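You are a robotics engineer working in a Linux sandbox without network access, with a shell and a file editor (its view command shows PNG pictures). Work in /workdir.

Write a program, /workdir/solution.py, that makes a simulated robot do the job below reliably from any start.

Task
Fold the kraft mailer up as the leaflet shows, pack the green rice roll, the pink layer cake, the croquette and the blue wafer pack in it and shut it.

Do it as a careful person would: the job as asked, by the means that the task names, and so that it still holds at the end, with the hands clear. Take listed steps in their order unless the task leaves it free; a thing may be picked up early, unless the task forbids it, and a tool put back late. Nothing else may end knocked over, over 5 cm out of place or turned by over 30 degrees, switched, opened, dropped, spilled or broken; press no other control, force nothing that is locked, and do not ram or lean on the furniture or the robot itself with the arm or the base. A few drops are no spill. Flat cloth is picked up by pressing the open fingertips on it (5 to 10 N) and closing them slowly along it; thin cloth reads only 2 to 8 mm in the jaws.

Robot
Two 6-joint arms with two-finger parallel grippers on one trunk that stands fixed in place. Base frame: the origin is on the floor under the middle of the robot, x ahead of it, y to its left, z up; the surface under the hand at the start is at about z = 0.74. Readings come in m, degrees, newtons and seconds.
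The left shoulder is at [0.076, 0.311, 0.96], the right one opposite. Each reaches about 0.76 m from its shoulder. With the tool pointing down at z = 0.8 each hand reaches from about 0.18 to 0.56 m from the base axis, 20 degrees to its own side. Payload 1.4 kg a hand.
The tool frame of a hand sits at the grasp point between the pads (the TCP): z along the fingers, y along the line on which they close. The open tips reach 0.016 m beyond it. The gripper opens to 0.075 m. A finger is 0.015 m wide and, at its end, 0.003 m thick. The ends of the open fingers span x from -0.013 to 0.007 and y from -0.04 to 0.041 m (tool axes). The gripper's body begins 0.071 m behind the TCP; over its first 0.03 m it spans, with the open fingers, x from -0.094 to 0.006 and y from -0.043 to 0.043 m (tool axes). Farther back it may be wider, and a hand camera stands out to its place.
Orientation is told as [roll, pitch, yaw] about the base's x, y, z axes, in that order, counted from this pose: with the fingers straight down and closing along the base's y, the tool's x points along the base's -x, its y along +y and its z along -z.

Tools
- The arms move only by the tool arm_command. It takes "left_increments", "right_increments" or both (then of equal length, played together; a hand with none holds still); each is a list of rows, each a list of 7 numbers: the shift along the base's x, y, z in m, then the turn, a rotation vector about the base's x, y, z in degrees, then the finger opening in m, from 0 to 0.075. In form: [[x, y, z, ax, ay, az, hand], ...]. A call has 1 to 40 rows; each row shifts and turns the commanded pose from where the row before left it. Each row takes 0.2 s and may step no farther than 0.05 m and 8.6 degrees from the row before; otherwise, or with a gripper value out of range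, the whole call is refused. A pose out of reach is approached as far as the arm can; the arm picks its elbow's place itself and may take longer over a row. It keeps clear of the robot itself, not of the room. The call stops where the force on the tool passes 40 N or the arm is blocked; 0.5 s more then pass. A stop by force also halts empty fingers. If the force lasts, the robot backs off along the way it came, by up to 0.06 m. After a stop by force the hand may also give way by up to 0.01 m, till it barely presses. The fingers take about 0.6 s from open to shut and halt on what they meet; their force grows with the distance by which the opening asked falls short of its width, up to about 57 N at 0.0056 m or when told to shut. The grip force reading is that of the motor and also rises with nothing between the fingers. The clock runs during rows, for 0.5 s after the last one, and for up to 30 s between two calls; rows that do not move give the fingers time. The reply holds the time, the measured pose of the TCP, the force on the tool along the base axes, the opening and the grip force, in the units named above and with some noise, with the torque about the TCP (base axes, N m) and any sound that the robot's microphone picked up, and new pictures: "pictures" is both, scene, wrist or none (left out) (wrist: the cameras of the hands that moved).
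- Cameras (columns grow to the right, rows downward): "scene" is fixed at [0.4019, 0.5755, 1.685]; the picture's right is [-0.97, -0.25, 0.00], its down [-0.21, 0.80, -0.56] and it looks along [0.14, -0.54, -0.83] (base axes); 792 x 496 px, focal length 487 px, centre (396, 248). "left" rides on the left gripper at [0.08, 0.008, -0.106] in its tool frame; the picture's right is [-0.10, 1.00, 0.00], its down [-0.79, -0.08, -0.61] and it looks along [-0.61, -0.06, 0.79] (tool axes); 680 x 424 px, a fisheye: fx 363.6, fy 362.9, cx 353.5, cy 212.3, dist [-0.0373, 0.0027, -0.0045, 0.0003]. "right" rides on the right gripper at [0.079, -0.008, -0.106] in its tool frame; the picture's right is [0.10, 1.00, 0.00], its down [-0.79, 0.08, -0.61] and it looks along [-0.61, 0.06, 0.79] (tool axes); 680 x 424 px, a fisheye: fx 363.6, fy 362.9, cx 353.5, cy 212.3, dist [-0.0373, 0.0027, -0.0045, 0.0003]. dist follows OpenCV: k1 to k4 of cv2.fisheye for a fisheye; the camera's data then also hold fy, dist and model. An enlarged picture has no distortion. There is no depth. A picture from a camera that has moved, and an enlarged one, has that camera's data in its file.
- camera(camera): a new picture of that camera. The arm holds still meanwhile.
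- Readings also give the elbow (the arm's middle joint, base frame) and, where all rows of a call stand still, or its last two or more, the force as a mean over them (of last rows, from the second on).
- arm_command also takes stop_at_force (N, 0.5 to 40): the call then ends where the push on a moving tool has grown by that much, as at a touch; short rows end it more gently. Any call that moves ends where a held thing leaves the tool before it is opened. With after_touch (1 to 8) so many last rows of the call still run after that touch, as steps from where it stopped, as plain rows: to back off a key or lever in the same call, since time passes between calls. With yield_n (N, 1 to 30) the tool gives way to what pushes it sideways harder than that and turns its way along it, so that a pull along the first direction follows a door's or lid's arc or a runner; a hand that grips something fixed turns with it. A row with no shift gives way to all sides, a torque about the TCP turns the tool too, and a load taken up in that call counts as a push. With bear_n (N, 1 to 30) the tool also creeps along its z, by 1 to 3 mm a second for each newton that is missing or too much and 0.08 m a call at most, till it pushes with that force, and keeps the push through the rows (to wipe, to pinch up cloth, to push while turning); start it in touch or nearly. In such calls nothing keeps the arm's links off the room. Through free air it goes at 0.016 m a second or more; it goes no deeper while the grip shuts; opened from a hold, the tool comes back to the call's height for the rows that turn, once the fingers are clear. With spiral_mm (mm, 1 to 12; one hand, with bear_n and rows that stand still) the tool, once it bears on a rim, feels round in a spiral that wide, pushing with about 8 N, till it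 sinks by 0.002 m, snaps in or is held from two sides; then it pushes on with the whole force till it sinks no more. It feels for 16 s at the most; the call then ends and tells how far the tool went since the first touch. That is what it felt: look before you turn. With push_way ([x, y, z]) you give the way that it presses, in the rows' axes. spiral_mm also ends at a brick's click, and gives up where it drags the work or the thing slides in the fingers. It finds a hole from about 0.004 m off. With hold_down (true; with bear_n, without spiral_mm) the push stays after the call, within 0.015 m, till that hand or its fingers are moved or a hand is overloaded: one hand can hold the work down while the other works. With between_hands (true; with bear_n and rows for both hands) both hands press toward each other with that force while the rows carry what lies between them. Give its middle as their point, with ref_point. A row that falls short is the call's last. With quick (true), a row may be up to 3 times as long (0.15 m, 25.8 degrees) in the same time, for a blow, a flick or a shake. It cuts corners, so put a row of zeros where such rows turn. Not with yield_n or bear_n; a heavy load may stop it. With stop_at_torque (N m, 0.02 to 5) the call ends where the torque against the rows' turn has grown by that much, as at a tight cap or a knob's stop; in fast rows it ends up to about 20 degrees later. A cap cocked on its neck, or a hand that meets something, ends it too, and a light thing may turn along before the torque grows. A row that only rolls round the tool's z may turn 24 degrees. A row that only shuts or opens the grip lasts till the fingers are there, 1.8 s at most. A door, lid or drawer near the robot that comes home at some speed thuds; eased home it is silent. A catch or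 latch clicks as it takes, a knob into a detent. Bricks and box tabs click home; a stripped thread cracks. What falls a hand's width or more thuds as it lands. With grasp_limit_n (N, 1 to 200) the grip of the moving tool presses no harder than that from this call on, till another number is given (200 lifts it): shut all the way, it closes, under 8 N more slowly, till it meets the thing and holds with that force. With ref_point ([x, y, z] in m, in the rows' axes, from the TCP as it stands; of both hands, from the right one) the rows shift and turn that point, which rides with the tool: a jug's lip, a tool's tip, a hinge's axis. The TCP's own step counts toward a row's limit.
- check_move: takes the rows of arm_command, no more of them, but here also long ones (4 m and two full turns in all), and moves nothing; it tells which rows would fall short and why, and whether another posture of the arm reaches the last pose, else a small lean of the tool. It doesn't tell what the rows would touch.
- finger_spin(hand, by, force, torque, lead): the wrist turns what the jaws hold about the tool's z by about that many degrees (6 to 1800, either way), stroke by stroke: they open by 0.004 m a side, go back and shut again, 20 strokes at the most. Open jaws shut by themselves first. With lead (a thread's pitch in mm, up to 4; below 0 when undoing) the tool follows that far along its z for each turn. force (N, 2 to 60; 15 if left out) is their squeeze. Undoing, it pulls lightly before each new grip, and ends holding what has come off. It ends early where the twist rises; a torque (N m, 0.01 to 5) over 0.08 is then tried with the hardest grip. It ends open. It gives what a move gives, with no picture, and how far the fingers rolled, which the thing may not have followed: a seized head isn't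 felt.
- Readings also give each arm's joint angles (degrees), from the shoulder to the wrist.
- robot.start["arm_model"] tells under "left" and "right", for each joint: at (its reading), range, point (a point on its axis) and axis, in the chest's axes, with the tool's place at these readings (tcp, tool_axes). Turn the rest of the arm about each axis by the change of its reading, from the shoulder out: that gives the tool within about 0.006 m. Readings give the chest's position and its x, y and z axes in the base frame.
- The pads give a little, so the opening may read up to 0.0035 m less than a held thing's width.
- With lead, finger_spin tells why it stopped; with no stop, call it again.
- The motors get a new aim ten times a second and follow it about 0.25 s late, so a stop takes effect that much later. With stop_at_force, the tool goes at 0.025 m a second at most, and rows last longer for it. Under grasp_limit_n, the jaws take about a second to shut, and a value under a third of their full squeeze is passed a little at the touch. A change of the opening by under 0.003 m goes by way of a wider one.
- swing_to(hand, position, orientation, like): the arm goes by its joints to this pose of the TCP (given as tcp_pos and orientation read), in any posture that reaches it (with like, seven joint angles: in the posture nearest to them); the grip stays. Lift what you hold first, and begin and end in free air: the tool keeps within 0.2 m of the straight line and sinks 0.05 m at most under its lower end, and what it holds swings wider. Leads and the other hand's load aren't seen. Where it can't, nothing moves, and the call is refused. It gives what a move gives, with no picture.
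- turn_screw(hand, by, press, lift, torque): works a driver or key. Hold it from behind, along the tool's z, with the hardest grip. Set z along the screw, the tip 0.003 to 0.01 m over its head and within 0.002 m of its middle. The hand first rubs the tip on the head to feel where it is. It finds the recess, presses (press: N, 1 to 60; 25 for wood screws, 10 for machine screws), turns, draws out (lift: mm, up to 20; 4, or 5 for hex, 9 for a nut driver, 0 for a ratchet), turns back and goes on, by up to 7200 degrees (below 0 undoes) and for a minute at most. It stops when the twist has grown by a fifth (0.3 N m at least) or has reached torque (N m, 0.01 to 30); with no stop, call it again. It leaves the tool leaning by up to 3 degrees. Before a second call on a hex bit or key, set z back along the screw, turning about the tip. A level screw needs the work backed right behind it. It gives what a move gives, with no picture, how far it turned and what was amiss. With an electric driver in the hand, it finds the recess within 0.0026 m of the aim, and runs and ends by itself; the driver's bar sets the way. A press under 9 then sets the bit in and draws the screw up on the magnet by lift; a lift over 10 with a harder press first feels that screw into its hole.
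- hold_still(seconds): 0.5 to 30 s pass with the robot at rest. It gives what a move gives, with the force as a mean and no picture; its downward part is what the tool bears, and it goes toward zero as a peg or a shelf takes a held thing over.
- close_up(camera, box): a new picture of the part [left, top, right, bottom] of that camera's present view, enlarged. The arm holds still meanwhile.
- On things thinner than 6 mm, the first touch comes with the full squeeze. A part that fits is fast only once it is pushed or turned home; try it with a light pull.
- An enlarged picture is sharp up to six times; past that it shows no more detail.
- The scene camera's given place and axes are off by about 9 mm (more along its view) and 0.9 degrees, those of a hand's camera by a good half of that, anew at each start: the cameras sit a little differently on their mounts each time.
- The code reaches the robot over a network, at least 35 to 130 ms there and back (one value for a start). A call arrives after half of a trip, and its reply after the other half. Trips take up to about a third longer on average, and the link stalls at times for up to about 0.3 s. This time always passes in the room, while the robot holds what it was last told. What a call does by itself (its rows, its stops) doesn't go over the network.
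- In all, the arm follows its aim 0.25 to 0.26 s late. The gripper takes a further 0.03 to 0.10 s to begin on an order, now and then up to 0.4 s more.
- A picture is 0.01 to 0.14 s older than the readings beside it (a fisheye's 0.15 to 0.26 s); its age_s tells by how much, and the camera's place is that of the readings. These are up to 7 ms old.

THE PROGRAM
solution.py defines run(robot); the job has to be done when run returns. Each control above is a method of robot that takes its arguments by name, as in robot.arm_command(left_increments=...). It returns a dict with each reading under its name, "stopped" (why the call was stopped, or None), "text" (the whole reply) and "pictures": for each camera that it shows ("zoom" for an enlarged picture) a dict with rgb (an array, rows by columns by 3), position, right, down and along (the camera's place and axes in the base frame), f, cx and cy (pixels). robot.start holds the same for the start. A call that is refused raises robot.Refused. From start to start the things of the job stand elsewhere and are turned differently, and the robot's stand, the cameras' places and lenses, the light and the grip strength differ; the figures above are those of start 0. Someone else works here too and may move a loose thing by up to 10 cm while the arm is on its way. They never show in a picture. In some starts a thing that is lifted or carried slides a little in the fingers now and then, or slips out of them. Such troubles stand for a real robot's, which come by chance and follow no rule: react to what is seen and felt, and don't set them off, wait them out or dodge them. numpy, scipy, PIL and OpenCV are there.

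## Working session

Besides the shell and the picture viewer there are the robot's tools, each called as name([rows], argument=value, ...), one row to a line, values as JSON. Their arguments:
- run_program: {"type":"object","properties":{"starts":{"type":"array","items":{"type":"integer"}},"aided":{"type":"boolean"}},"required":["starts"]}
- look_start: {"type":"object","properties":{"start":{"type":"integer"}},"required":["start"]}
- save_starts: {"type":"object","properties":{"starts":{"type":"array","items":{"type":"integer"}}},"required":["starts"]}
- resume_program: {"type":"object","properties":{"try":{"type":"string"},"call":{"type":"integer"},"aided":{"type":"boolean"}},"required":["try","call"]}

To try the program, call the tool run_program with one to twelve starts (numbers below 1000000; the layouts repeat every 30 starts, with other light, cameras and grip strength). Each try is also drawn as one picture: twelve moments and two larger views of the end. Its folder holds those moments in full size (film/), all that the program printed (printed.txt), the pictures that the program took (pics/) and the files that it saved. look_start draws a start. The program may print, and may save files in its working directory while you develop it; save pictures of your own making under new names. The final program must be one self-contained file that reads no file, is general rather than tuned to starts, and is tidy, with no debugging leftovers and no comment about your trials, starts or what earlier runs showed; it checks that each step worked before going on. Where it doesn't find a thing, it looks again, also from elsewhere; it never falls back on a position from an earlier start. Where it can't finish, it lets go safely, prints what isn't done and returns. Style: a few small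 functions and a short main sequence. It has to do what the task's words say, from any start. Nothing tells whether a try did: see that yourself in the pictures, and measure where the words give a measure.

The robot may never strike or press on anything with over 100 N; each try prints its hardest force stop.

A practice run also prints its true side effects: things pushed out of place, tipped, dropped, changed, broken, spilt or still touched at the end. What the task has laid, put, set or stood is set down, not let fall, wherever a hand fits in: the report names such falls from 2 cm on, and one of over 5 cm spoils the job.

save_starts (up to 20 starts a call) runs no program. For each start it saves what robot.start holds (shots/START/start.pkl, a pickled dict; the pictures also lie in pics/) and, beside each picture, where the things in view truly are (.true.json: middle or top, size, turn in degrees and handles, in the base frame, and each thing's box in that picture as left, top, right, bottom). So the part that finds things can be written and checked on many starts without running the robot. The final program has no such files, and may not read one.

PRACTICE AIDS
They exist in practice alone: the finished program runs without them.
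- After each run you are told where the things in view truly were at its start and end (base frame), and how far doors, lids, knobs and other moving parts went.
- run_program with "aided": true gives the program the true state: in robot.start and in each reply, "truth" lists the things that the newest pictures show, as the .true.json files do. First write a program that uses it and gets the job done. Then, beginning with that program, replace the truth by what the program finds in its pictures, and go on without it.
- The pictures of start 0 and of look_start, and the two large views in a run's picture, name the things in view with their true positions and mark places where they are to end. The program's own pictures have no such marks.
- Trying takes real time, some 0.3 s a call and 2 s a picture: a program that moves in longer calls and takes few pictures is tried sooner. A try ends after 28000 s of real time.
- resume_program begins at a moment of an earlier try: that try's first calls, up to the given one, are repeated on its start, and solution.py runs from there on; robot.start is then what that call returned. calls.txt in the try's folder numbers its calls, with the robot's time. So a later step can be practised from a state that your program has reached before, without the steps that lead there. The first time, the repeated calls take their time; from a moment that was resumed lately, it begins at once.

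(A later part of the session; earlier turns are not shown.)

```bash
cd /workdir; ls; wc -l src/*.py; cat tmp/stub.py
```

```text
__pycache__
chk.py
dev.py
hist.py
kin.py
lg.sh
lib.py
mont.py
ov.sh
pics
reach.py
rooms.py
rp.py
rr.py
runs
shots
solution.py
src
start0
t1.py
t10.py
t11.py
t12.py
t13.py
t14.py
t15.py
t16.py
t17.py
t2.py
t3.py
t4.py
t5.py
t6.py
t7.py
t8.py
t9.py
tmp
tools.py
vis0.py
  138 src/a_geom.py
  138 src/b_card.py
  284 src/c_belief.py
  222 src/d_rig.py
   55 src/e_find.py
   73 src/f_flat.py
  279 src/g_walls.py
  181 src/h_sides.py
  247 src/i_pack.py
  132 src/j_lid.py
   48 src/k_main.py
 1797 total
import sys; sys.path.insert(0,'/workdir')
from dev import *
def run(robot): whole(robot)
```

```bash
cd /workdir; cat src/a_geom.py src/b_card.py src/c_belief.py
```

```text
"""Fold the kraft mailer, pack the four snacks in it and shut it.

Lengths on the mailer are in millimetres in its own frame: u along the front wall, v from the
front wall towards the lid, z up from the table. All else is in metres in the robot's base frame.
"""
import re
from contextlib import suppress

import cv2
import numpy as np
from scipy.spatial.transform import Rotation

TABLE = 0.74
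HANDS = ('left', 'right')
SIDE = {'left': 1, 'right': -1}
AHEAD, LEFT, UP = np.eye(3)
DOWN = np.diag([-1.0, 1.0, -1.0])
TIP = 0.016


class Failed(Exception):
    """A step could not be brought off."""


# ---------------------------------------------------------------- geometry

def turn(vector):
    return Rotation.from_rotvec(np.asarray(vector, float)).as_matrix()


def spin(axis, degrees):
    axis = np.asarray(axis, float)
    return turn(axis / np.linalg.norm(axis) * np.radians(degrees))


def rotvec(matrix):
    return Rotation.from_matrix(matrix).as_rotvec()


def unit(v):
    v = np.asarray(v, float)
    return v / (np.linalg.norm(v, axis=-1, keepdims=True) + 1e-12)


def wrap(degrees):
    return (degrees + 180.0) % 360.0 - 180.0


def leaning(way, degrees):
    """The direction that leans from the vertical towards a level way by so much."""
    return UP * np.cos(np.radians(degrees)) + unit(way) * np.sin(np.radians(degrees))


def tool_axes(wrist, camera):
    """The tool's axes when, seen from the fingertips, the wrist and the hand camera lie in these directions."""
    z = -unit(wrist)
    x = unit(camera - (camera @ z) * z)
    return np.array([x, np.cross(z, x), z]).T


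def project(cam, points):
    d = np.asarray(points) - cam['position']
    x, y, z = d @ cam['right'], d @ cam['down'], d @ cam['along']
    if cam.get('model') == 'fisheye':
        r = np.hypot(x, y) + 1e-12
        t = np.arctan2(r, z)
        scale = t * np.polyval([*cam['dist'][::-1], 1.0], np.minimum(t * t, 2.0)) / r
    else:
        scale = 1.0 / np.maximum(z, 1e-3)
    return np.stack([cam['cx'] + cam['f'] * x * scale, cam['cy'] + cam.get('fy', cam['f']) * y * scale], -1)


def rays(cam, pixels):
    pixels = np.asarray(pixels, float)
    x = (pixels[..., 0] - cam['cx']) / cam['f']
    y = (pixels[..., 1] - cam['cy']) / cam.get('fy', cam['f'])
    z = np.ones_like(x)
    if cam.get('model') == 'fisheye':
        t = d = np.hypot(x, y) + 1e-12
        for _ in range(8):
            t = d / np.polyval([*cam['dist'][::-1], 1.0], t * t)
        x, y, z = x / d * np.sin(t), y / d * np.sin(t), np.cos(t)
    return unit(np.stack([x, y, z], -1) @ np.array([cam['right'], cam['down'], cam['along']]))


def on_plane(cam, pixels, z):
    d = rays(cam, pixels)
    return cam['position'] + d * ((z - cam['position'][2]) / np.minimum(d[..., 2:], -1e-3))


def sample(image, pixels):
    """Bilinear values of a picture at pixel places of any shape; zero outside it."""
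    xy = np.asarray(pixels, np.float32)
    flat = xy.reshape(-1, 2) - 0.5
    flat = np.concatenate([flat, np.zeros((-len(flat) % 512 or 512, 2), np.float32)]).reshape(-1, 512, 2)
    values = cv2.remap(image, flat, None, cv2.INTER_LINEAR, borderMode=cv2.BORDER_CONSTANT)
    return values.reshape((-1,) + image.shape[2:])[:xy.size // 2].reshape(xy.shape[:-1] + image.shape[2:])


class Chain:
    """The kinematics of one arm."""
    JOINTS = [0, 1, 3, 4, 5, 6]

    def __init__(self, model, chest):
        self.zero = np.radians(model['at'])[self.JOINTS]
        self.limits = np.radians(model['range'])[self.JOINTS]
        self.limits[2, 0] = np.radians(15)
        self.points = np.array(model['point'])[self.JOINTS] + chest
        self.axes = unit(np.array(model['axis'])[self.JOINTS])
        self.tcp = np.array(model['tcp']) + chest
        self.tool = Rotation.from_matrix(np.array(model['tool_axes']).T).as_matrix()

    def forward(self, q):
        """TCP, tool axes, and a point on and the direction of each joint's axis."""
        R, t, points, axes = np.eye(3), np.zeros(3), [], []
        for point, axis, r in zip(self.points, self.axes, turn(self.axes * (q - self.zero)[:, None])):
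            points.append(R @ point + t)
            axes.append(R @ axis)
            t, R = R @ (point - r @ point) + t, R @ r
        return R @ self.tcp + t, R @ self.tool, np.array(points), np.array(axes)

    def jacobian(self, q, point):
        _, _, points, axes = self.forward(q)
        return np.vstack([np.cross(axes, point - points).T, axes.T])

    def inverse(self, p, R, q):
        """Joint angles for a pose, searched from q, and by how far they miss it."""
        for _ in range(50):
            p0, R0, points, axes = self.forward(q)
            error = np.r_[p - p0, 0.2 * rotvec(R @ R0.T)]
            if np.linalg.norm(error) < 2e-5:
                break
            J = np.vstack([np.cross(axes, p0 - points).T, 0.2 * axes.T])
            step = np.linalg.solve(J.T @ J + 1e-4 * np.eye(6), J.T @ error)
            q = np.clip(q + step * min(1.0, 0.4 / (np.abs(step).max() + 1e-12)), *self.limits.T)
        return q, np.linalg.norm(error)


# ---------------------------------------------------------------- the mailer

def mirrored(half):
    return half + [(-u, v) for u, v in half[::-1] if u]


def die_cut():
    """Each panel's parent, a point on its crease, the way it points from there, and its outline."""
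    panels = {
        'base': (None, (0, 0), (0, 1), mirrored([(91.7, -58), (91.7, 58)])),
        'front': ('base', (0, -58), (0, -1),
                  mirrored([(0, -108.5), (5, -109.5), (9.2, -113.6), (11, -118.9), (89.4, -118.9), (89.4, -58)])),
        'back': ('base', (0, 58), (0, 1), mirrored([(89.4, 58), (89.4, 120)])),
        'lid': ('back', (0, 120), (0, 1), mirrored([(83.3, 120), (83.3, 233.8)])),
        'tuck': ('lid', (0, 233.8), (0, 1),
                 mirrored([(79.5, 233.8), (79.5, 267), (78, 276.5), (72.6, 284.6), (65.9, 289.1), (58.2, 290.7)])),
    }
    ear = [(89.4, 59.7), (139, 59.7), (142.8, 64), (142.8, 101.7), (118, 115.8), (89.4, 117.8)]
    for s, side in ((-1, 'L'), (1, 'R')):
        for name, parent, outline in (
                ('front ear', 'front', [(u, -v) for u, v in ear]),
                ('back ear', 'back', ear),
                ('outer', 'base', [(91.7, -58), (153.7, -58), (153.7, 58), (91.7, 58)]),
                ('top', 'outer ' + side, [(153.7, -55.5), (158.6, -55.3), (158.6, 55.3), (153.7, 55.5)]),
                ('inner', 'top ' + side, [(158.6, -55.3), (218.2, -52.3), (218.2, -41), (220.2, -40), (220.2, -21),
                                          (218.2, -20), (218.2, 20), (220.2, 21), (220.2, 40), (218.2, 41),
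                                          (218.2, 52.3), (158.6, 55.3)]),
                ('wing', 'lid', [(83.3, 122.2), (92, 123.3), (100.4, 127), (110.2, 134), (121, 145.4),
                                 (129.2, 156.4), (137.3, 169.5), (137.3, 209.5), (83.3, 229.5)])):
            panels[f'{name} {side}'] = (parent, (s * outline[0][0], 0), (s, 0), [(s * u, v) for u, v in outline])
    return panels


PANELS = die_cut()
NAMES = list(PANELS)
CREASES = NAMES[1:]
HALF_CARD = 0.0008
HUB = (0, 56)


def rim_samples(step=6.0):
    """Points along every panel's rim in the flat blank, their outward directions, and their panels."""
    points, normals, owners = [], [], []
    for k, (_, _, _, outline) in enumerate(PANELS.values()):
        corners = np.array(outline, float)
        sense = np.sign(cv2.contourArea(corners.astype(np.float32), True))
        for a, b in zip(corners, np.roll(corners, -1, 0)):
            n = int(np.linalg.norm(b - a) / step + 0.4)
            for i in range(n):
                points.append([*(a + (b - a) * (i + 0.5) / n), 0.0])
                normals.append(sense * unit([b[1] - a[1], a[0] - b[0], 0.0]))
                owners.append(k)
    return np.array(points) / 1000, np.array(normals), np.array(owners)


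def panel_map():
    """The number of the panel at each half millimetre of the flat blank, or -1."""
    image = np.full((1200, 1200), -1, np.int16)
    for k, (_, _, _, outline) in enumerate(PANELS.values()):
        cv2.fillPoly(image, [np.round((np.array(outline) + 300) * 2).astype(np.int32)], k)
    return image


def lineage():
    """Which creases carry which panels."""
    table = np.zeros((len(NAMES), len(CREASES)), bool)
    for k, name in enumerate(NAMES):
        while name != 'base':
            table[k, CREASES.index(name)] = True
            name = PANELS[name][0]
    return table


RIM, RIM_OUT, RIM_PANEL = rim_samples()
PANEL_MAP = panel_map()
CARRIES = lineage()


class Card:
    """The mailer at a given place (x, y, yaw) with given crease angles, in radians."""

    def __init__(self, state):
        self.origin = np.array([state[0], state[1], TABLE])
        self.yaw = np.degrees(state[2])
        self.axes = turn(UP * state[2])
        self.angle = dict(zip(CREASES, np.degrees(state[3:])))
        R, t, self.pivots, self.hinges = [self.axes], [self.origin + UP * HALF_CARD], [], []
        for name, angle in zip(CREASES, state[3:]):
            parent, point, way, _ = PANELS[name]
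            k = NAMES.index(parent)
            point, axis = np.array([*point, 0.0]) / 1000, np.array([way[1], -way[0], 0.0])
            r = turn(axis * angle)
            self.pivots.append(R[k] @ point + t[k])
            self.hinges.append(R[k] @ axis)
            R.append(R[k] @ r)
            t.append(self.pivots[-1] - R[-1] @ point)
        self.R, self.t = np.array(R), np.array(t)

    def at(self, u, v, z):
        return self.origin + self.axes @ np.array([u, v, z]) / 1000

    def way(self, u, v):
        return self.axes @ unit([u, v, 0])

    def local(self, point):
        return 1000 * (point - self.origin) @ self.axes

    def near(self, x, y, yaw):
        return np.linalg.norm(self.origin[:2] - [x, y]) < 0.03 and abs(wrap(self.yaw - yaw)) < 10

    def on(self, panel, u, v, lift=0.0):
        """Where a point of the flat blank now is; lift is towards the panel's inner face."""
        k = NAMES.index(panel)
        return self.R[k] @ np.array([u, v, lift]) / 1000 + self.t[k]

    def rim(self):
        R = self.R[RIM_PANEL]
        return (np.einsum('nij,nj->ni', R, RIM) + self.t[RIM_PANEL], np.einsum('nij,nj->ni', R, RIM_OUT), R[:, :, 2])

    def hit(self, eye, directions):
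        """The first panel that each ray meets (-1 for none), and how far off."""
        eyes = np.einsum('kji,kj->ki', self.R, eye - self.t)
        d = np.einsum('kji,nj->kni', self.R, directions)
        reach = -eyes[:, None, 2] / np.where(np.abs(d[..., 2]) < 1e-9, 1e-9, d[..., 2])
        cell = np.clip((eyes[:, None, :2] + reach[..., None] * d[..., :2]) * 2000 + 600.5, 0, 1199).astype(int)
        inside = (PANEL_MAP[cell[..., 1], cell[..., 0]] == np.arange(len(NAMES))[:, None]) & (reach > 0)
        reach = np.where(inside, reach, np.inf)
        return np.where(inside.any(0), reach.argmin(0), -1), reach.min(0)

    def motion(self, points, panels):
        """How points of the given panels move with the place and with each crease."""
        J = np.zeros((len(points), 3 + len(CREASES), 3))
        J[:, 0, 0] = J[:, 1, 1] = 1.0
        J[:, 2] = np.cross(UP, points - self.origin)
        J[:, 3:] = np.cross(self.hinges, points[:, None] - np.array(self.pivots)) * CARRIES[panels][..., None]
        return J


# ---------------------------------------------------------------- seeing

def white_balance(picture):
    """Gains for red, green and blue that give the light blue table a set colour in this camera's pictures."""
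    rgb = cv2.blur(picture['rgb'].astype(np.float32), (5, 5))
    x, y, _ = on_plane(picture, np.indices(rgb.shape[:2])[::-1].transpose(1, 2, 0) + 0.5, TABLE).transpose(2, 0, 1)
    colours = rgb[(np.abs(x - 0.5) < 0.2) & (np.abs(y) < 0.6)]
    colours = colours[colours.mean(1) > 0.6 * np.percentile(colours.mean(1), 75)]
    ranked = colours[np.argsort(colours[:, 2] / colours[:, 0])]
    return np.array([133, 151, 166]) / np.median(ranked[int(0.75 * len(ranked)):int(0.92 * len(ranked))], 0)


def warmth(rgb):
    """How much redder than blue each pixel is, and how bright."""
    image = cv2.GaussianBlur(rgb.astype(np.float32), (0, 0), 0.8)
    return (image[..., 0] - image[..., 2]) / (image[..., 0] + image[..., 2] + 40), image.mean(2)


def finger_apex(picture, guess, zoom=4, half=48):
    """The pixel at the very end of the dark finger near the guessed pixel, or None."""
    x0, y0 = int(guess[0] - half), int(guess[1] - half)
    grey = picture['rgb'][y0:y0 + 2 * half + 20, x0:x0 + 2 * half].astype(np.float32).max(2)
    grey = cv2.resize(cv2.GaussianBlur(grey, (0, 0), 0.6), None, fx=zoom, fy=zoom, interpolation=cv2.INTER_CUBIC)
    level = 0.6 * np.percentile(grey, 3) + 0.4 * np.percentile(grey, 70)
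    for _ in range(2):
        dark = cv2.morphologyEx((grey < level).astype(np.uint8), cv2.MORPH_OPEN, np.ones((2 * zoom, 2 * zoom)))
        n, labels, stats, _ = cv2.connectedComponentsWithStats(dark)
        blobs = [k for k in range(1, n) if 6 * zoom < stats[k, 1] < len(grey) - 12 * zoom
                 and stats[k, 1] + stats[k, 3] == len(grey)]
        if not blobs:
            return None
        ys, xs = np.nonzero(labels == max(blobs, key=lambda k: stats[k, 4]))
        top = ys.min()
        x = xs[ys < top + 3 * zoom].mean()
        beyond = grey[top - 6 * zoom:top - 3 * zoom, max(0, int(x) - 4 * zoom):int(x) + 4 * zoom]
        level = 0.5 * (grey[top + 6 * zoom, int(x)] + np.median(beyond))
    return np.array([x0 + (x + 0.5) / zoom, y0 + top / zoom])


class Belief:
    """One Kalman filter for the errors of both arms and all cameras, and for the mailer's place and creases.

    Each joint has a fixed error, one that drifts as it turns, and play that trails its last motion.
    A posture is an array of two rows: the joints' readings, and the side (-1 to 1) their play is on.
    """
    FIXED = {'left': slice(0, 6), 'right': slice(24, 30)}
    DRIFT = {'left': slice(6, 12), 'right': slice(30, 36)}
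    PLAY = {'left': slice(12, 18), 'right': slice(36, 42)}
    MOUNT = {'left': slice(18, 24), 'right': slice(42, 48), 'scene': slice(48, 54)}
    CARD = slice(54, 57 + len(CREASES))
    DRIFT_SD = np.radians([0.5, 0.4, 0.4, 0.5, 0.5, 0.5])
    STRIDE = np.r_[0.03, 0.03, np.radians([12] + [30] * len(CREASES))]

    def __init__(self, chains):
        self.chains = chains
        self.x = np.zeros(self.CARD.stop)
        sd = np.full(len(self.x), 1e-3)
        for hand in HANDS:
            sd[self.FIXED[hand]] = np.radians([1.0, 1.5, 1.5, 2.0, 2.0, 2.0])
            sd[self.DRIFT[hand]] = self.DRIFT_SD
            self.x[self.PLAY[hand]], sd[self.PLAY[hand]] = np.radians(0.2), np.radians(0.15)
            sd[self.MOUNT[hand]] = [0.005] * 3 + [0.009] * 3
        sd[self.MOUNT['scene']] = [0.01] * 3 + [0.014] * 3
        self.P = np.diag(sd ** 2)
        self.seen_from = {}
        self.table_edge = 0.1

    def card(self, x=None):
        return Card((self.x if x is None else x)[self.CARD])

    def index(self, crease):
        return self.CARD.start + 3 + CREASES.index(crease)

    def loosen(self, mm, degrees):
        """The mailer may have been shifted and turned by about so much, and its creases may have eased a little."""
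        k = np.arange(self.CARD.start, self.CARD.stop)
        self.P[k, k] += np.r_[mm / 1000, mm / 1000, np.radians([degrees] + [0.7] * len(CREASES))] ** 2

    def expect(self, crease, degrees, give):
        k = self.index(crease)
        self.x[k], self.P[k], self.P[:, k] = np.radians(degrees), 0.0, 0.0
        self.P[k, k] = np.radians(give) ** 2

    def doubt(self, crease, degrees):
        self.P[self.index(crease), self.index(crease)] += np.radians(degrees) ** 2

    def kept(self, hand, q):
        """How much of each joint's changing error still holds at q."""
        moved = np.abs(q - self.seen_from.get(hand, q))
        return np.exp(-0.5 * (moved / 0.9) ** 2 - moved / 6.0)

    def advance(self, hand, q):
        keep, k = 0.995 * self.kept(hand, q), self.DRIFT[hand]
        self.x[k] *= keep
        self.P[k] *= keep[:, None]
        self.P[:, k] *= keep
        self.P[k, k] += np.diag(self.DRIFT_SD ** 2 * (1 - keep ** 2))
        self.seen_from[hand] = q

    def joint_error(self, hand, posture, x=None):
        x = self.x if x is None else x
        return x[self.FIXED[hand]] + self.kept(hand, posture[0]) * x[self.DRIFT[hand]] - posture[1] * x[self.PLAY[hand]]

    def correction(self, hand, posture, x=None):
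        """The rigid motion that takes the hand from where it is read to where it truly is."""
        p0, R0, _, _ = self.chains[hand].forward(posture[0])
        p1, R1, _, _ = self.chains[hand].forward(posture[0] + self.joint_error(hand, posture, x))
        R = R1 @ R0.T
        return R, p1 - R @ p0

    def camera(self, picture, x=None):
        """The picture with its camera's true pose, and how that pose changes with the state."""
        x = self.x if x is None else x
        name, posture = picture['camera'], picture.get('posture')
        axes = np.array([picture['right'], picture['down'], picture['along']]).T
        mount = x[self.MOUNT[name]]
        position, axes = picture['position'] + axes @ mount[:3], axes @ turn(mount[3:])
        J = np.zeros((6, len(x)))
        if name in HANDS:
            R, t = self.correction(name, posture, x)
            position, axes = R @ position + t, R @ axes
            J[:, self.FIXED[name]] = J[:, self.DRIFT[name]] = self.chains[name].jacobian(posture[0], position)
            J[:, self.PLAY[name]] = -J[:, self.FIXED[name]] * posture[1]
        J[:, self.MOUNT[name]] = np.kron(np.eye(2), axes)
        return dict(picture, position=position, right=axes[:, 0], down=axes[:, 1], along=axes[:, 2]), J

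    def calibrate_mount(self, picture, tcp, tool, opening):
        """Find the hand camera's place on the gripper from both fingertips in its picture."""
        k = self.MOUNT[picture['camera']]
        tips = tcp + np.array([[0.0055, s * (opening / 2 + 0.0016), 0.0155] for s in (-1, 1)]) @ tool.T
        axes = np.array([picture['right'], picture['down'], picture['along']]).T

        def pixels(mount):
            right, down, along = (axes @ turn(mount[3:])).T
            return project(dict(picture, position=picture['position'] + axes @ mount[:3],
                                right=right, down=down, along=along), tips).ravel()

        found = [finger_apex(picture, guess) for guess in pixels(self.x[k]).reshape(2, 2)]
        if found[0] is None or found[1] is None:
            return False
        x, J = self.x, np.zeros((4, len(self.x)))
        for _ in range(3):
            J[:, k] = np.array([pixels(x[k] + d) - pixels(x[k]) for d in 1e-5 * np.eye(6)]).T / 1e-5
            surprise = np.ravel(found) - pixels(x[k]) + J @ (x - self.x)
            S = J @ self.P @ J.T + 0.4 ** 2 * np.eye(4)
            gain = self.P @ J.T @ np.linalg.inv(S)
            x = self.x + gain @ surprise
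        if surprise @ np.linalg.solve(S, surprise) > 25:
            return False
        self.x, self.P = x, self.P - gain @ J @ self.P
        return True

    def outline(self, picture, x):
        """The mailer's outline in a picture: pixels, outward normals, and their rates of change with the state."""
        cam, Jcam = self.camera(picture, x)
        card = self.card(x)
        points, out, faces = card.rim()
        sight = unit(points - cam['position'])
        away = unit(np.cross(sight, np.cross(out, faces)))
        away *= np.sign(np.sum(away * out, 1))[:, None]
        points = points + HALF_CARD * faces * np.sign(np.sum(away * faces, 1))[:, None]
        pixels = project(cam, points)
        height, width = picture['rgb'].shape[:2]
        keep = (np.abs(pixels - [width / 2, height / 2]) < [width / 2 - 3, height / 2 - 3]).all(1)
        keep &= sight @ cam['along'] > 0.3
        for gap in (0.001, 0.003):
            keep &= card.hit(cam['position'], unit(points + gap * away - cam['position']))[0] < 0
        points, pixels, away, panels = points[keep], pixels[keep], away[keep], RIM_PANEL[keep]
        rate = np.stack([project(cam, points + d) - pixels for d in 1e-5 * np.eye(3)], -1) / 1e-5
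        along = unit(np.einsum('nij,nj->ni', rate, np.cross(out, faces)[keep]))
        normal = along[:, ::-1] * [1, -1]
        normal *= np.sign(np.einsum('ni,nij,nj->n', normal, rate, away))[:, None]
        G = np.einsum('ni,nij->nj', normal, rate)
        J = -np.hstack([G, np.cross(points - cam['position'], G)]) @ Jcam
        J[:, self.CARD] = np.einsum('nkj,nj->nk', card.motion(points, panels), G)
        return pixels, normal, J, panels

    def update(self, pictures, unsure=(), lost=False):
        """Fit the state to pictures, searching for the mailer's place and for the creases that are unsure.

        The search starts from the fit to the nearest edges and, if the mailer is lost, also from places round about.
        """
        views = [(picture, *warmth(picture['rgb'])) for picture in pictures]
        for picture in pictures:
            if picture['camera'] in HANDS:
                self.advance(picture['camera'], picture['posture'][0])
        prior, free = (self.x.copy(), self.P.copy()), [0, 1, 2] + [3 + CREASES.index(crease) for crease in unsure]

        def fit_from(state):
            self.x, self.P = prior[0].copy(), prior[1].copy()
            moved = state != self.x[self.CARD]
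            if moved.any():
                self.x[self.CARD] = state
                self.P[self.CARD, self.CARD] += np.diag((moved * self.STRIDE / 4) ** 2)
                self.loosen(4, 2)
            for view in views:
                self.fit_edges(*view)
            return self.cover(views)(self.x[self.CARD]) - 0.02 * moved.any(), self.x, self.P

        before, first = self.cover(views), prior[0][self.CARD]
        fits = [fit_from(first)]
        start = self.x[self.CARD]  #D
        better = self.climb(self.cover(views), self.x[self.CARD], free)
        if (better != self.x[self.CARD]).any():
            fits.append(fit_from(np.where(better != self.x[self.CARD], better, first)))
        if lost:
            fits += [fit_from(self.climb(before, state, free)) for state in (first, *self.far_places(before, first))]
        _, self.x, self.P = max(fits, key=lambda fit: fit[0])
        self.overlap = fits[0][0], max(fit[0] for fit in fits), (self.x[self.CARD] - start) * (np.abs(self.x[self.CARD] - start) > self.STRIDE / 6)  #D

    def cover(self, views):
        """A function that tells how well the mailer in a given state covers the kraft in these views, and no table."""
        ballots = []
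        for picture, warm, light in views:
            cam, warm, light = self.camera(picture)[0], warm[2::4, 2::4], light[2::4, 2::4]
            x, y, _ = on_plane(cam, np.indices(warm.shape)[::-1].transpose(1, 2, 0) * 4 + 2.5, TABLE).transpose(2, 0, 1)
            kraft = (warm > 0.09) & (light > 45) & (np.abs(x - self.table_edge - 0.23) < 0.22) & (np.abs(y) < 0.5)
            ballots.append((cam, (kraft * 1.0 - ((warm < -0.05) & (light > 70))) / max(kraft.sum(), 600)))

        def score(state):
            rim, total = Card(state).rim()[0], 0.0
            for cam, votes in ballots:
                pixels = np.clip(np.round(project(cam, rim) / 4 - 0.6), -500, 500).astype(np.int32)
                mask = np.zeros(votes.shape, np.uint8)
                for k in range(len(NAMES)):
                    cv2.fillPoly(mask, [pixels[RIM_PANEL == k]], 1)
                total += votes[mask > 0].sum() / len(ballots)
            return total

        return score

    def climb(self, cover, state, free):
        """The state, changed in its free entries for as long as that pays in cover."""
        def score(jump):
            return (cover(state + jump) - 0.02 * jump[:3].any() - 0.008 * np.count_nonzero(jump[3:])
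                    - 0.003 * np.abs(jump / self.STRIDE).sum())

        steps = [size * row for row in np.diag(self.STRIDE)[free] for size in (-3, -2, -1, -0.5, -0.25, 0.25, 0.5, 1, 2, 3)]
        jump = np.zeros_like(self.STRIDE)
        best = score(jump)
        for _ in range(12):
            scores = [score(jump + step) for step in steps]
            if max(scores) <= best:
                break
            jump, best = jump + steps[np.argmax(scores)], max(scores)
        return state + jump

    @staticmethod
    def far_places(cover, state):
        """The two best of many places round about for the mailer, with its creases as they are."""
        jumps = np.mgrid[-0.105:0.11:0.035, -0.105:0.11:0.035, -1.5:1.6:0.25].reshape(3, -1).T
        return sorted(state + np.pad(jumps, ((0, 0), (0, len(CREASES)))), key=cover)[-2:]

    def fit_edges(self, picture, warm, light):
        """Fit the state to the edges between card and table near the expected outline."""
        x, spread = self.x, self.P
        information = np.linalg.inv(self.P)
        for tolerance in (6.0, 4.0, 2.5, 1.5, 1.0, 0.8):
            pixels, normal, J, panels = self.outline(picture, x)
            if len(pixels) < 10:
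                return
            reach = np.minimum(2.5 * np.sqrt(np.einsum('ni,ij,nj->n', J, spread, J)) + 2 * tolerance, 70)
            steps = np.arange(-int(reach.max()) - 5, int(reach.max()) + 5.5, 0.5)
            line = pixels[:, None] + steps[None, :, None] * normal[:, None]
            w, lit = sample(warm, line), sample(light, line) > 45
            edge = (w[:, 6:-10] - w[:, 10:-6]) * (lit[:, :-16] & lit[:, 16:] & (w[:, :-16] > 0.09) & (w[:, 16:] < 0.02))
            steps = steps[8:-8]
            edge *= np.abs(steps) <= reach[:, None]
            peak = (edge[:, 1:-1] >= edge[:, :-2]) & (edge[:, 1:-1] > edge[:, 2:]) & (edge[:, 1:-1] > 0.04)
            nearest = np.where(peak, np.abs(steps[1:-1]), np.inf).argmin(1) + 1
            ok = peak.any(1)
            if ok.sum() < 10:
                return
            offset, Jk = steps[nearest][ok], J[ok]
            step = np.zeros_like(x)
            for scale in np.geomspace(max(np.median(np.abs(offset)), tolerance), tolerance, 6):
                weight = 1 / (1 + ((offset - Jk @ step) / scale) ** 2) ** 2 / (1.5 * scale) ** 2
                spread = np.linalg.inv(information + (Jk.T * weight) @ Jk)
                step = spread @ (Jk.T @ (weight * offset) - information @ (x - self.x))
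            x = x + step
        self.x, self.P = x, (spread + spread.T) / 2
        self.__dict__.setdefault("trace",{})[picture['camera']] = (pixels, pixels[ok] + offset[:, None] * normal[ok], np.abs(offset - Jk @ step) < 2)  #D
```

```bash
cd /workdir; cat src/d_rig.py src/e_find.py src/f_flat.py
```

```text
# ---------------------------------------------------------------- moving

class Hand:
    """One arm's readings and the pose that it was last told."""
    LAG = np.radians([0.18, 0.45, 0.42, 0.35, 0.22, 0.22])
    STIFFNESS = np.array([80.0, 80.0, 80.0, 40.0, 12.0, 15.0])
    push = np.zeros(3)

    def __init__(self, name, belief, reply):
        self.name, self.belief, self.chain = name, belief, belief.chains[name]
        self.sense = np.zeros(6)
        self.read(reply)
        self.told_opening = float(np.clip(self.opening, 0, 0.075))
        self.settle()

    def read(self, reply):
        self.q = np.radians(reply[self.name + '_joint angles'])[Chain.JOINTS]
        self.tcp = np.array(reply[self.name + '_tcp_pos'])
        self.tool = Rotation.from_euler('xyz', reply[self.name + '_orientation'], degrees=True).as_matrix() @ DOWN
        self.force = np.array(reply[self.name + '_wrist_force'])  #D
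        self.opening, self.squeeze = reply[self.name + '_gripper_width'], reply[self.name + '_grip_force']

    def settle(self):
        """Take it that the arm has been told to stay where it is."""
        self.told, self.push = (self.tcp, self.tool), np.zeros(3)
        self.aim = self.pose()
        self.aim_q = self.q + self.belief.joint_error(self.name, self.posture())

    def take_back(self, rows, metres, degrees):
        """The first of these last rows fell short by so much and the others were not played. Returns the way lost."""
        goal, (p, R) = self.told[0], self.told
        for row in np.array(rows)[:0:-1]:
            p, R = p - row[:3], turn(-np.radians(row[3:6])) @ R
        self.settle()
        self.told = p - metres * unit(rows[0][:3]), turn(-np.radians(degrees) * unit(rows[0][3:6])) @ R
        return np.linalg.norm(goal - self.told[0])

    def posture(self):
        return np.array([self.q, self.sense])

    def pose(self):
        """Where the point between the fingertips truly is, and the tool's axes."""
        R, t = self.belief.correction(self.name, self.posture())
        return R @ (self.tcp + TIP * self.tool[:, 2]) + t, R @ self.tool

    def reaches(self, tip, R, stretch=0.495):
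        """Whether the arm takes this pose with some play left in its joints and the wrist no farther out than so."""
        q, miss = self.chain.inverse(tip - TIP * R[:, 2], R, self.chain.zero)
        points = self.chain.forward(q)[2]
        spare = np.minimum(q - self.chain.limits[:, 0], self.chain.limits[:, 1] - q).min()
        return miss < 1e-3 and spare > 0.07 and np.linalg.norm(points[3] - points[1]) < stretch

    def within_reach(self, tip, R, stretch=0.475):
        """These axes, leaned towards the shoulder as far as the arm needs to reach tip with a bent elbow."""
        across = np.cross(UP, self.chain.points[1] - tip)
        leaned = (spin(across, lean) @ R for lean in range(0, 66, 3))
        return next((axes for axes in leaned if self.reaches(tip, axes, stretch)), R)

    def steer(self, tip, R, push):
        """The TCP pose to ask for so that the fingertips truly come to tip and push there with a force."""
        q, miss = self.chain.inverse(tip - TIP * R[:, 2], R, self.aim_q)
        if miss > 0.08:
            raise Failed(f'the {self.name} hand cannot reach where it is needed')
        self.sense = np.clip(self.sense + (q - self.aim_q) / np.radians(0.25), -1, 1)
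        self.aim, self.aim_q, self.push = (tip, R), q, push
        self.miss = miss  #D
        lean = push @ self.chain.jacobian(q, tip)[:3] / self.STIFFNESS
        q = q - self.belief.joint_error(self.name, np.array([q, self.sense])) + self.sense * self.LAG + lean
        return self.chain.forward(np.clip(q, *self.chain.limits.T))[:2]

    def row(self, tip, R, opening, push):
        """The row of arm_command that takes the hand there from where it was last told to be."""
        p, R = self.steer(tip, R, push)
        shift, angle = p - self.told[0], np.degrees(rotvec(R @ self.told[1].T))
        cut = min(1.0, 0.049 / (np.linalg.norm(shift) + 1e-9), 8.5 / (np.linalg.norm(angle) + 1e-9))
        self.told = (self.told[0] + cut * shift, turn(np.radians(cut * angle)) @ self.told[1])
        self.told_opening = float(np.clip(opening, 0, 0.075))
        return [*map(float, cut * shift), *map(float, cut * angle), self.told_opening]


class Rig:
    """The robot, moved by where its fingertips are truly to go."""
    clicks = 0
    moving = False

    def __init__(self, robot):
        self.robot = robot
        start = robot.start
        self.belief = Belief({h: Chain(start['arm_model'][h], np.array(start['chest position'])) for h in HANDS})
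        self.hands = {h: Hand(h, self.belief, start) for h in HANDS}
        self.gains = {camera: white_balance(picture) for camera, picture in start['pictures'].items()}
        self.holds, self.packed, self.strokes_back = {}, set(), []
        self.room = (-0.3, 0.3)
        self.lid_hand, self.front_hand = HANDS

    def station(self, half, reach):
        """The x, y and bearing of the place nearest the robot's middle that has so much free table to each side."""
        right, left = self.room
        half = min(half, (left - right) / 2)
        y = np.clip(0.0, right + half, left - half)
        return reach - y * y, y, 95 * y

    def wait(self, seconds):
        self.take(self.robot.hold_still(seconds=seconds))
        self.moving = False

    def take(self, reply):
        for hand in self.hands.values():
            hand.read(reply)
        self.reply = reply  #D
        self.clicks += sum(line.count('click') for line in reply['text'].split('\n') if line.startswith('heard'))
        return reply

    def picture(self, camera):
        """A new picture, taken with the arms at rest since a picture is older than the readings beside it."""
        if self.moving:
            self.wait(0.5)
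        picture = dict(self.robot.camera(camera=camera)['pictures'][camera], camera=camera)
        picture['rgb'] = np.clip(picture['rgb'] * self.gains[camera] + 0.5, 0, 255).astype(np.uint8)
        if camera in HANDS:
            picture['posture'] = self.hands[camera].posture()
        return picture

    def plan(self, goals, speed, turning):
        """The rows, played together, that lead each named hand straight to its (tip, axes, opening, push)."""
        legs, count = {}, 1
        for name, goal in goals.items():
            hand = self.hands[name]
            tip, R, opening, push = (*goal, np.zeros(3))[:4]
            tip, R = hand.aim[0] if tip is None else tip, hand.aim[1] if R is None else R
            swing = rotvec(R @ hand.aim[1].T)
            shift = tip - TIP * R[:, 2] - hand.aim[0] + TIP * hand.aim[1][:, 2]
            count = max(count, np.linalg.norm(shift) / speed, np.degrees(np.linalg.norm(swing)) / turning,
                        np.linalg.norm(push - hand.push) / 5.0)
            legs[name] = (*hand.aim, hand.told_opening, hand.push, tip, swing,
                          hand.told_opening if opening is None else opening, push)
        return [{name: self.hands[name].row(tip0 + s * (tip - tip0), turn(s * swing) @ R0,
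                                            opening0 + s * (opening - opening0), push0 + s * (push - push0))
                 for name, (tip0, R0, opening0, push0, tip, swing, opening, push) in legs.items()}
                for s in np.linspace(0, 1, 1 + int(np.ceil(count - 1e-6)))[1:]]

    def move(self, paths, speed=0.03, turning=7.5, rest=0, **options):
        """Lead each named hand through its list of (tip, axes, opening, push); None keeps what it had.

        The lists are played together. speed and turning are the most for one row.
        """
        rows, legs, before = [], [], {name: dict(vars(self.hands[name])) for name in paths}
        try:
            for k in range(max(len(path) for path in paths.values())):
                rows += self.plan({name: path[min(k, len(path) - 1)] for name, path in paths.items()}, speed, turning)
                legs += [k] * (len(rows) - len(legs))
        except Failed:
            for name in paths:
                vars(self.hands[name]).update(before[name])
            raise
        rows += [{name: [0.0] * 6 + row[6:] for name, row in rows[-1].items()}] * rest
        self.moving = True
        for first in range(0, len(rows), 40):
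            chunk = {name + '_increments': [row[name] for row in rows[first:first + 40]] for name in paths}
            reply = self.take(self.robot.arm_command(**chunk, pictures='none', **options))
            short = re.findall(r'(left|right) hand out of reach.*?row (\d+).*?short by ([\d.]+) m and ([\d.]+)', reply['text'])
            if not reply['stopped'] and not short:
                continue
            last = first + int(re.search(r'row (\d+)|$', reply['stopped'] or 'row ' + short[0][1]).group(1) or 1) - 1
            leg = legs[min(last, len(legs) - 1)]
            for name in paths:
                self.hands[name].told_opening = rows[last][name][6]
            if reply['stopped']:
                for hand in self.hands.values():
                    hand.settle()
                if 'left the tool' not in reply['stopped']:
                    raise Failed('a hand was stopped on its way')
            else:
                leg, lost = leg + 1, {name: (float(m), float(degrees)) for name, _, m, degrees in short}
                off = max(self.hands[name].take_back([row[name] for row in rows[last:]], *lost.get(name, (0, 0)))
                          for name in paths)
                if leg > legs[-1]:
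                    if off > 0.035:
                        raise Failed('a hand could not get to where it is needed')
                    return
            return self.move({name: path[min(leg, len(path) - 1):] for name, path in paths.items()},
                             speed, turning, rest, **options)

    def travel(self, goals):
        """Go straight through free air to a (tip, axes, opening) each, turning the way that the joints allow."""
        paths = {}
        for name, (tip, R, opening) in goals.items():
            hand = self.hands[name]
            q = hand.chain.inverse(tip - TIP * R[:, 2], R, hand.chain.zero)[0]
            count = 1 + int(np.abs(q - hand.aim_q).max() / np.radians(60))
            paths[name] = [(hand.aim[0] + s * (tip - hand.aim[0]), hand.chain.forward(hand.aim_q + s * (q - hand.aim_q))[1],
                            opening) for s in np.arange(1, count) / count] + [(tip, R, opening)]
        self.move(paths, speed=0.045)

    def look(self, *cameras, mm=2.0, unsure=(), lost=False):
        """Bring the belief up to date with new pictures, and return the mailer as it now is."""
        self.belief.loosen(mm, mm / 2)
        self.belief.update([self.picture(camera) for camera in cameras], unsure, lost)
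        return self.belief.card()

    def park(self, *names):
        """Raise hands beside the mailer, with their cameras on it."""
        y = self.belief.card().origin[1]
        self.travel({name: (np.array([0.36, y + SIDE[name] * 0.25, 0.95]), tool_axes(UP, SIDE[name] * LEFT), 0.075)
                     for name in names})

    def press_on(self, name, point, axes, force):
        """Set a hand's shut fingertips down on a point and keep them pressing there."""
        self.travel({name: (point + UP * 0.1, axes, 0.0)})
        self.move({name: [(point + UP * 0.012, None, None)]}, speed=0.045)
        self.move({name: [(point - UP * 0.006, None, None)]}, speed=0.004)
        self.move({name: [(point, None, None, -force * UP)]})

    def lift_off(self, name, height=0.1):
        tip = self.hands[name].pose()[0]
        self.move({name: [(tip, None, None), (tip + UP * height, None, None)]}, speed=0.04)

    def riding(self, name, panel):
        """A function that gives, for any state of the mailer, the hand's pose if it keeps its place on a panel."""
        card, k, (tip, axes) = self.belief.card(), NAMES.index(panel), self.hands[name].aim
        tip, axes = (tip - card.t[k]) @ card.R[k], card.R[k].T @ axes
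        return lambda card: (card.R[k] @ tip + card.t[k], card.R[k] @ axes, 0.0)


# ---------------------------------------------------------------- finding things

CELL = 0.004
GRID = np.stack(np.meshgrid(np.arange(0.1, 0.85, CELL), np.arange(-0.72, 0.66, CELL), TABLE, indexing='ij'), -1)[:, :, 0]


def from_above(cam, image, z=TABLE):
    """A picture laid out on the grid of the table, zero where it does not reach."""
    points = GRID + UP * (z - TABLE)
    return sample(image, project(cam, points)) * (unit(points - cam['position']) @ cam['along'] > 0.4)


def blank_rings():
    """A band just inside and one just outside the flat blank's outline, centred on the base panel."""
    size = int(0.32 / CELL)
    mask = np.zeros((2 * size + 1, 2 * size + 1), np.uint8)
    for _, _, _, outline in PANELS.values():
        cv2.fillPoly(mask, [np.round(np.array(outline)[:, ::-1] / 1000 / CELL + size).astype(np.int32)], 1)
    disc = cv2.getStructuringElement(cv2.MORPH_ELLIPSE, (11, 11))
    return (mask - cv2.erode(mask, disc)).astype(np.float32), (cv2.dilate(mask, disc) - mask).astype(np.float32)


def find_blank(belief, pictures):
    """The place at which the flat blank best fits all pictures."""
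    maps = []
    for picture in pictures:
        cam, (warm, light) = belief.camera(picture)[0], warmth(picture['rgb'])
        maps.append([from_above(cam, (test & (light > 50)).astype(np.float32)) for test in (warm > 0.09, warm < -0.05)])
    rings, best = blank_rings(), (0.0, None)
    size = len(rings[0])
    for yaw in range(-180, 180, 4):
        warp = cv2.getRotationMatrix2D((size // 2, size // 2), yaw, 1.0)
        inner, outer = (cv2.warpAffine(ring, warp, (size, size)) / ring.sum() for ring in rings)
        total = 0.0
        for kraft, blue in maps:
            fit = (cv2.filter2D(kraft, -1, inner - 0.5 * outer, borderType=cv2.BORDER_CONSTANT)
                   + cv2.filter2D(blue, -1, outer - inner, borderType=cv2.BORDER_CONSTANT)) / 2
            total = total + cv2.dilate(fit, np.ones((7, 7))) + 0.2 * fit
        if total.max() > best[0]:
            best = (total.max(), [*GRID[np.unravel_index(total.argmax(), total.shape)][:2], np.radians(yaw)])
    return best[1]


def table_edge(belief, pictures):
    """The x of the table's near edge."""
    table = np.zeros(GRID.shape[:2], bool)
    for picture in pictures:
        warm, light = (from_above(belief.camera(picture)[0], image) for image in warmth(picture['rgb']))
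        table |= (light > 95) & (warm < -0.06) & (np.abs(GRID[..., 1]) < 0.45)
    rows = cv2.erode(table.astype(np.uint8), np.ones((7, 7))).sum(1) > 10
    return GRID[rows.argmax(), 0, 0] - 3 * CELL




# ---------------------------------------------------------------- the flat blank

def survey(rig, middle, calibrate=False):
    """Look at the flat blank from above with both hands and the scene camera."""
    rig.travel({name: (np.array([0.38, 0.5 * middle + side * 0.27, 0.97]), tool_axes(UP, side * LEFT), 0.075)
                for name, side in SIDE.items()})
    pictures = [rig.picture(camera) for camera in (*HANDS, 'scene')]
    belief = rig.belief
    for picture, hand in zip(pictures, rig.hands.values()):
        if calibrate:
            belief.calibrate_mount(picture, hand.tcp, hand.tool, hand.opening)
    belief.x[belief.CARD][:3] = find_blank(belief, pictures)
    belief.loosen(12, 3)
    belief.update(pictures)
    return pictures


def drag(rig, shift, angle, force=10.0):
    """Press on the blank with both hands, and slide and turn it under them."""
    hub = rig.belief.card().at(*HUB, 1.6)
    shift, angle = shift / 0.72, angle / 0.72 + np.clip(angle, -6, 6)
    above, landing, slide = {}, {}, {}
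    for name, side in SIDE.items():
        way = np.array([hub + s * shift + spin(UP, (s - 0.5) * angle) @ LEFT * side * 0.085
                        for s in np.linspace(0, 1, 5)])
        way = np.vstack([way, way[-1] + 0.016 * unit(way[-1] - way[-2])])
        axes = [rig.hands[name].within_reach(p, tool_axes(leaning(side * LEFT, 10), -AHEAD)) for p in way]
        above[name] = [(way[0] + UP * z, axes[0], 0.0) for z in (0.05, 0.012)]
        landing[name] = [(way[0] - UP * 0.006, None, None)]
        slide[name] = [(way[0], None, None, -force * UP)] + [
            (p, R, None, force * (0.42 * ahead - UP)) for p, R, ahead in zip(way, axes, unit(np.gradient(way, axis=0)))]
    rig.move(above, speed=0.045)
    rig.move(landing, speed=0.004)
    rig.move(slide, speed=0.015)
    rig.move({name: [(hand.pose()[0], None, None), (hand.pose()[0] + UP * 0.05, None, None)]
              for name, hand in rig.hands.items()})


def tray_edge(rig, name):
    """The y at which the tray on one hand's side begins, as told by the two snacks that lie side by side in it."""
    a, b = (search(rig, snack)[0] for snack in SNACKS if snack.hand == name)
    along = unit(a - b)
    tray = (a + b) / 2 + np.mgrid[-0.1:0.1:21j, -0.075:0.075:16j].reshape(2, -1).T @ [along, np.cross(UP, along)]
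    return SIDE[name] * np.min(SIDE[name] * tray[tray[:, 0] < 0.62, 1], initial=0.4)


def look_round(rig):
    """Find the blank, the table's edge and the room between the trays."""
    rig.belief.table_edge = table_edge(rig.belief, survey(rig, 0.0, calibrate=True))
    rig.room = tray_edge(rig, 'right'), tray_edge(rig, 'left')


def lay_out(rig):
    """Bring the blank between the trays, with its front wall towards one hand and its lid towards the other."""
    edge, (x, middle, _) = rig.belief.table_edge, rig.station(0.245, 0.38)
    side = 1 if middle + 0.03 * rig.belief.card().axes[0, 0] > 0 else -1
    rig.lid_hand, rig.front_hand = HANDS[::side]
    yaw = 90 * side - 90
    log('table', round(edge, 3), np.round(rig.room, 3).tolist(), round(middle, 3), side)  #D
    for _ in range(13):
        survey(rig, middle)
        card = rig.belief.card()
        angle = wrap(yaw - card.yaw)
        y = rig.station(0.28, 0.38)[1] if abs(angle) > 50 else middle - 0.03 * side
        shift = np.array([max(x, edge + 0.1), y, TABLE]) - card.at(*HUB, 0)
        log('off', 1000 * shift, round(angle, 1))  #D
        if abs(angle) < 8 and np.linalg.norm(shift) < 0.02:
            return
        most = 50 if np.linalg.norm(shift) < 0.06 else 15
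        drag(rig, shift * min(1.0, 0.09 / np.linalg.norm(shift)), np.clip(angle, -most, most))
    raise Failed('the blank could not be slid into place')
```

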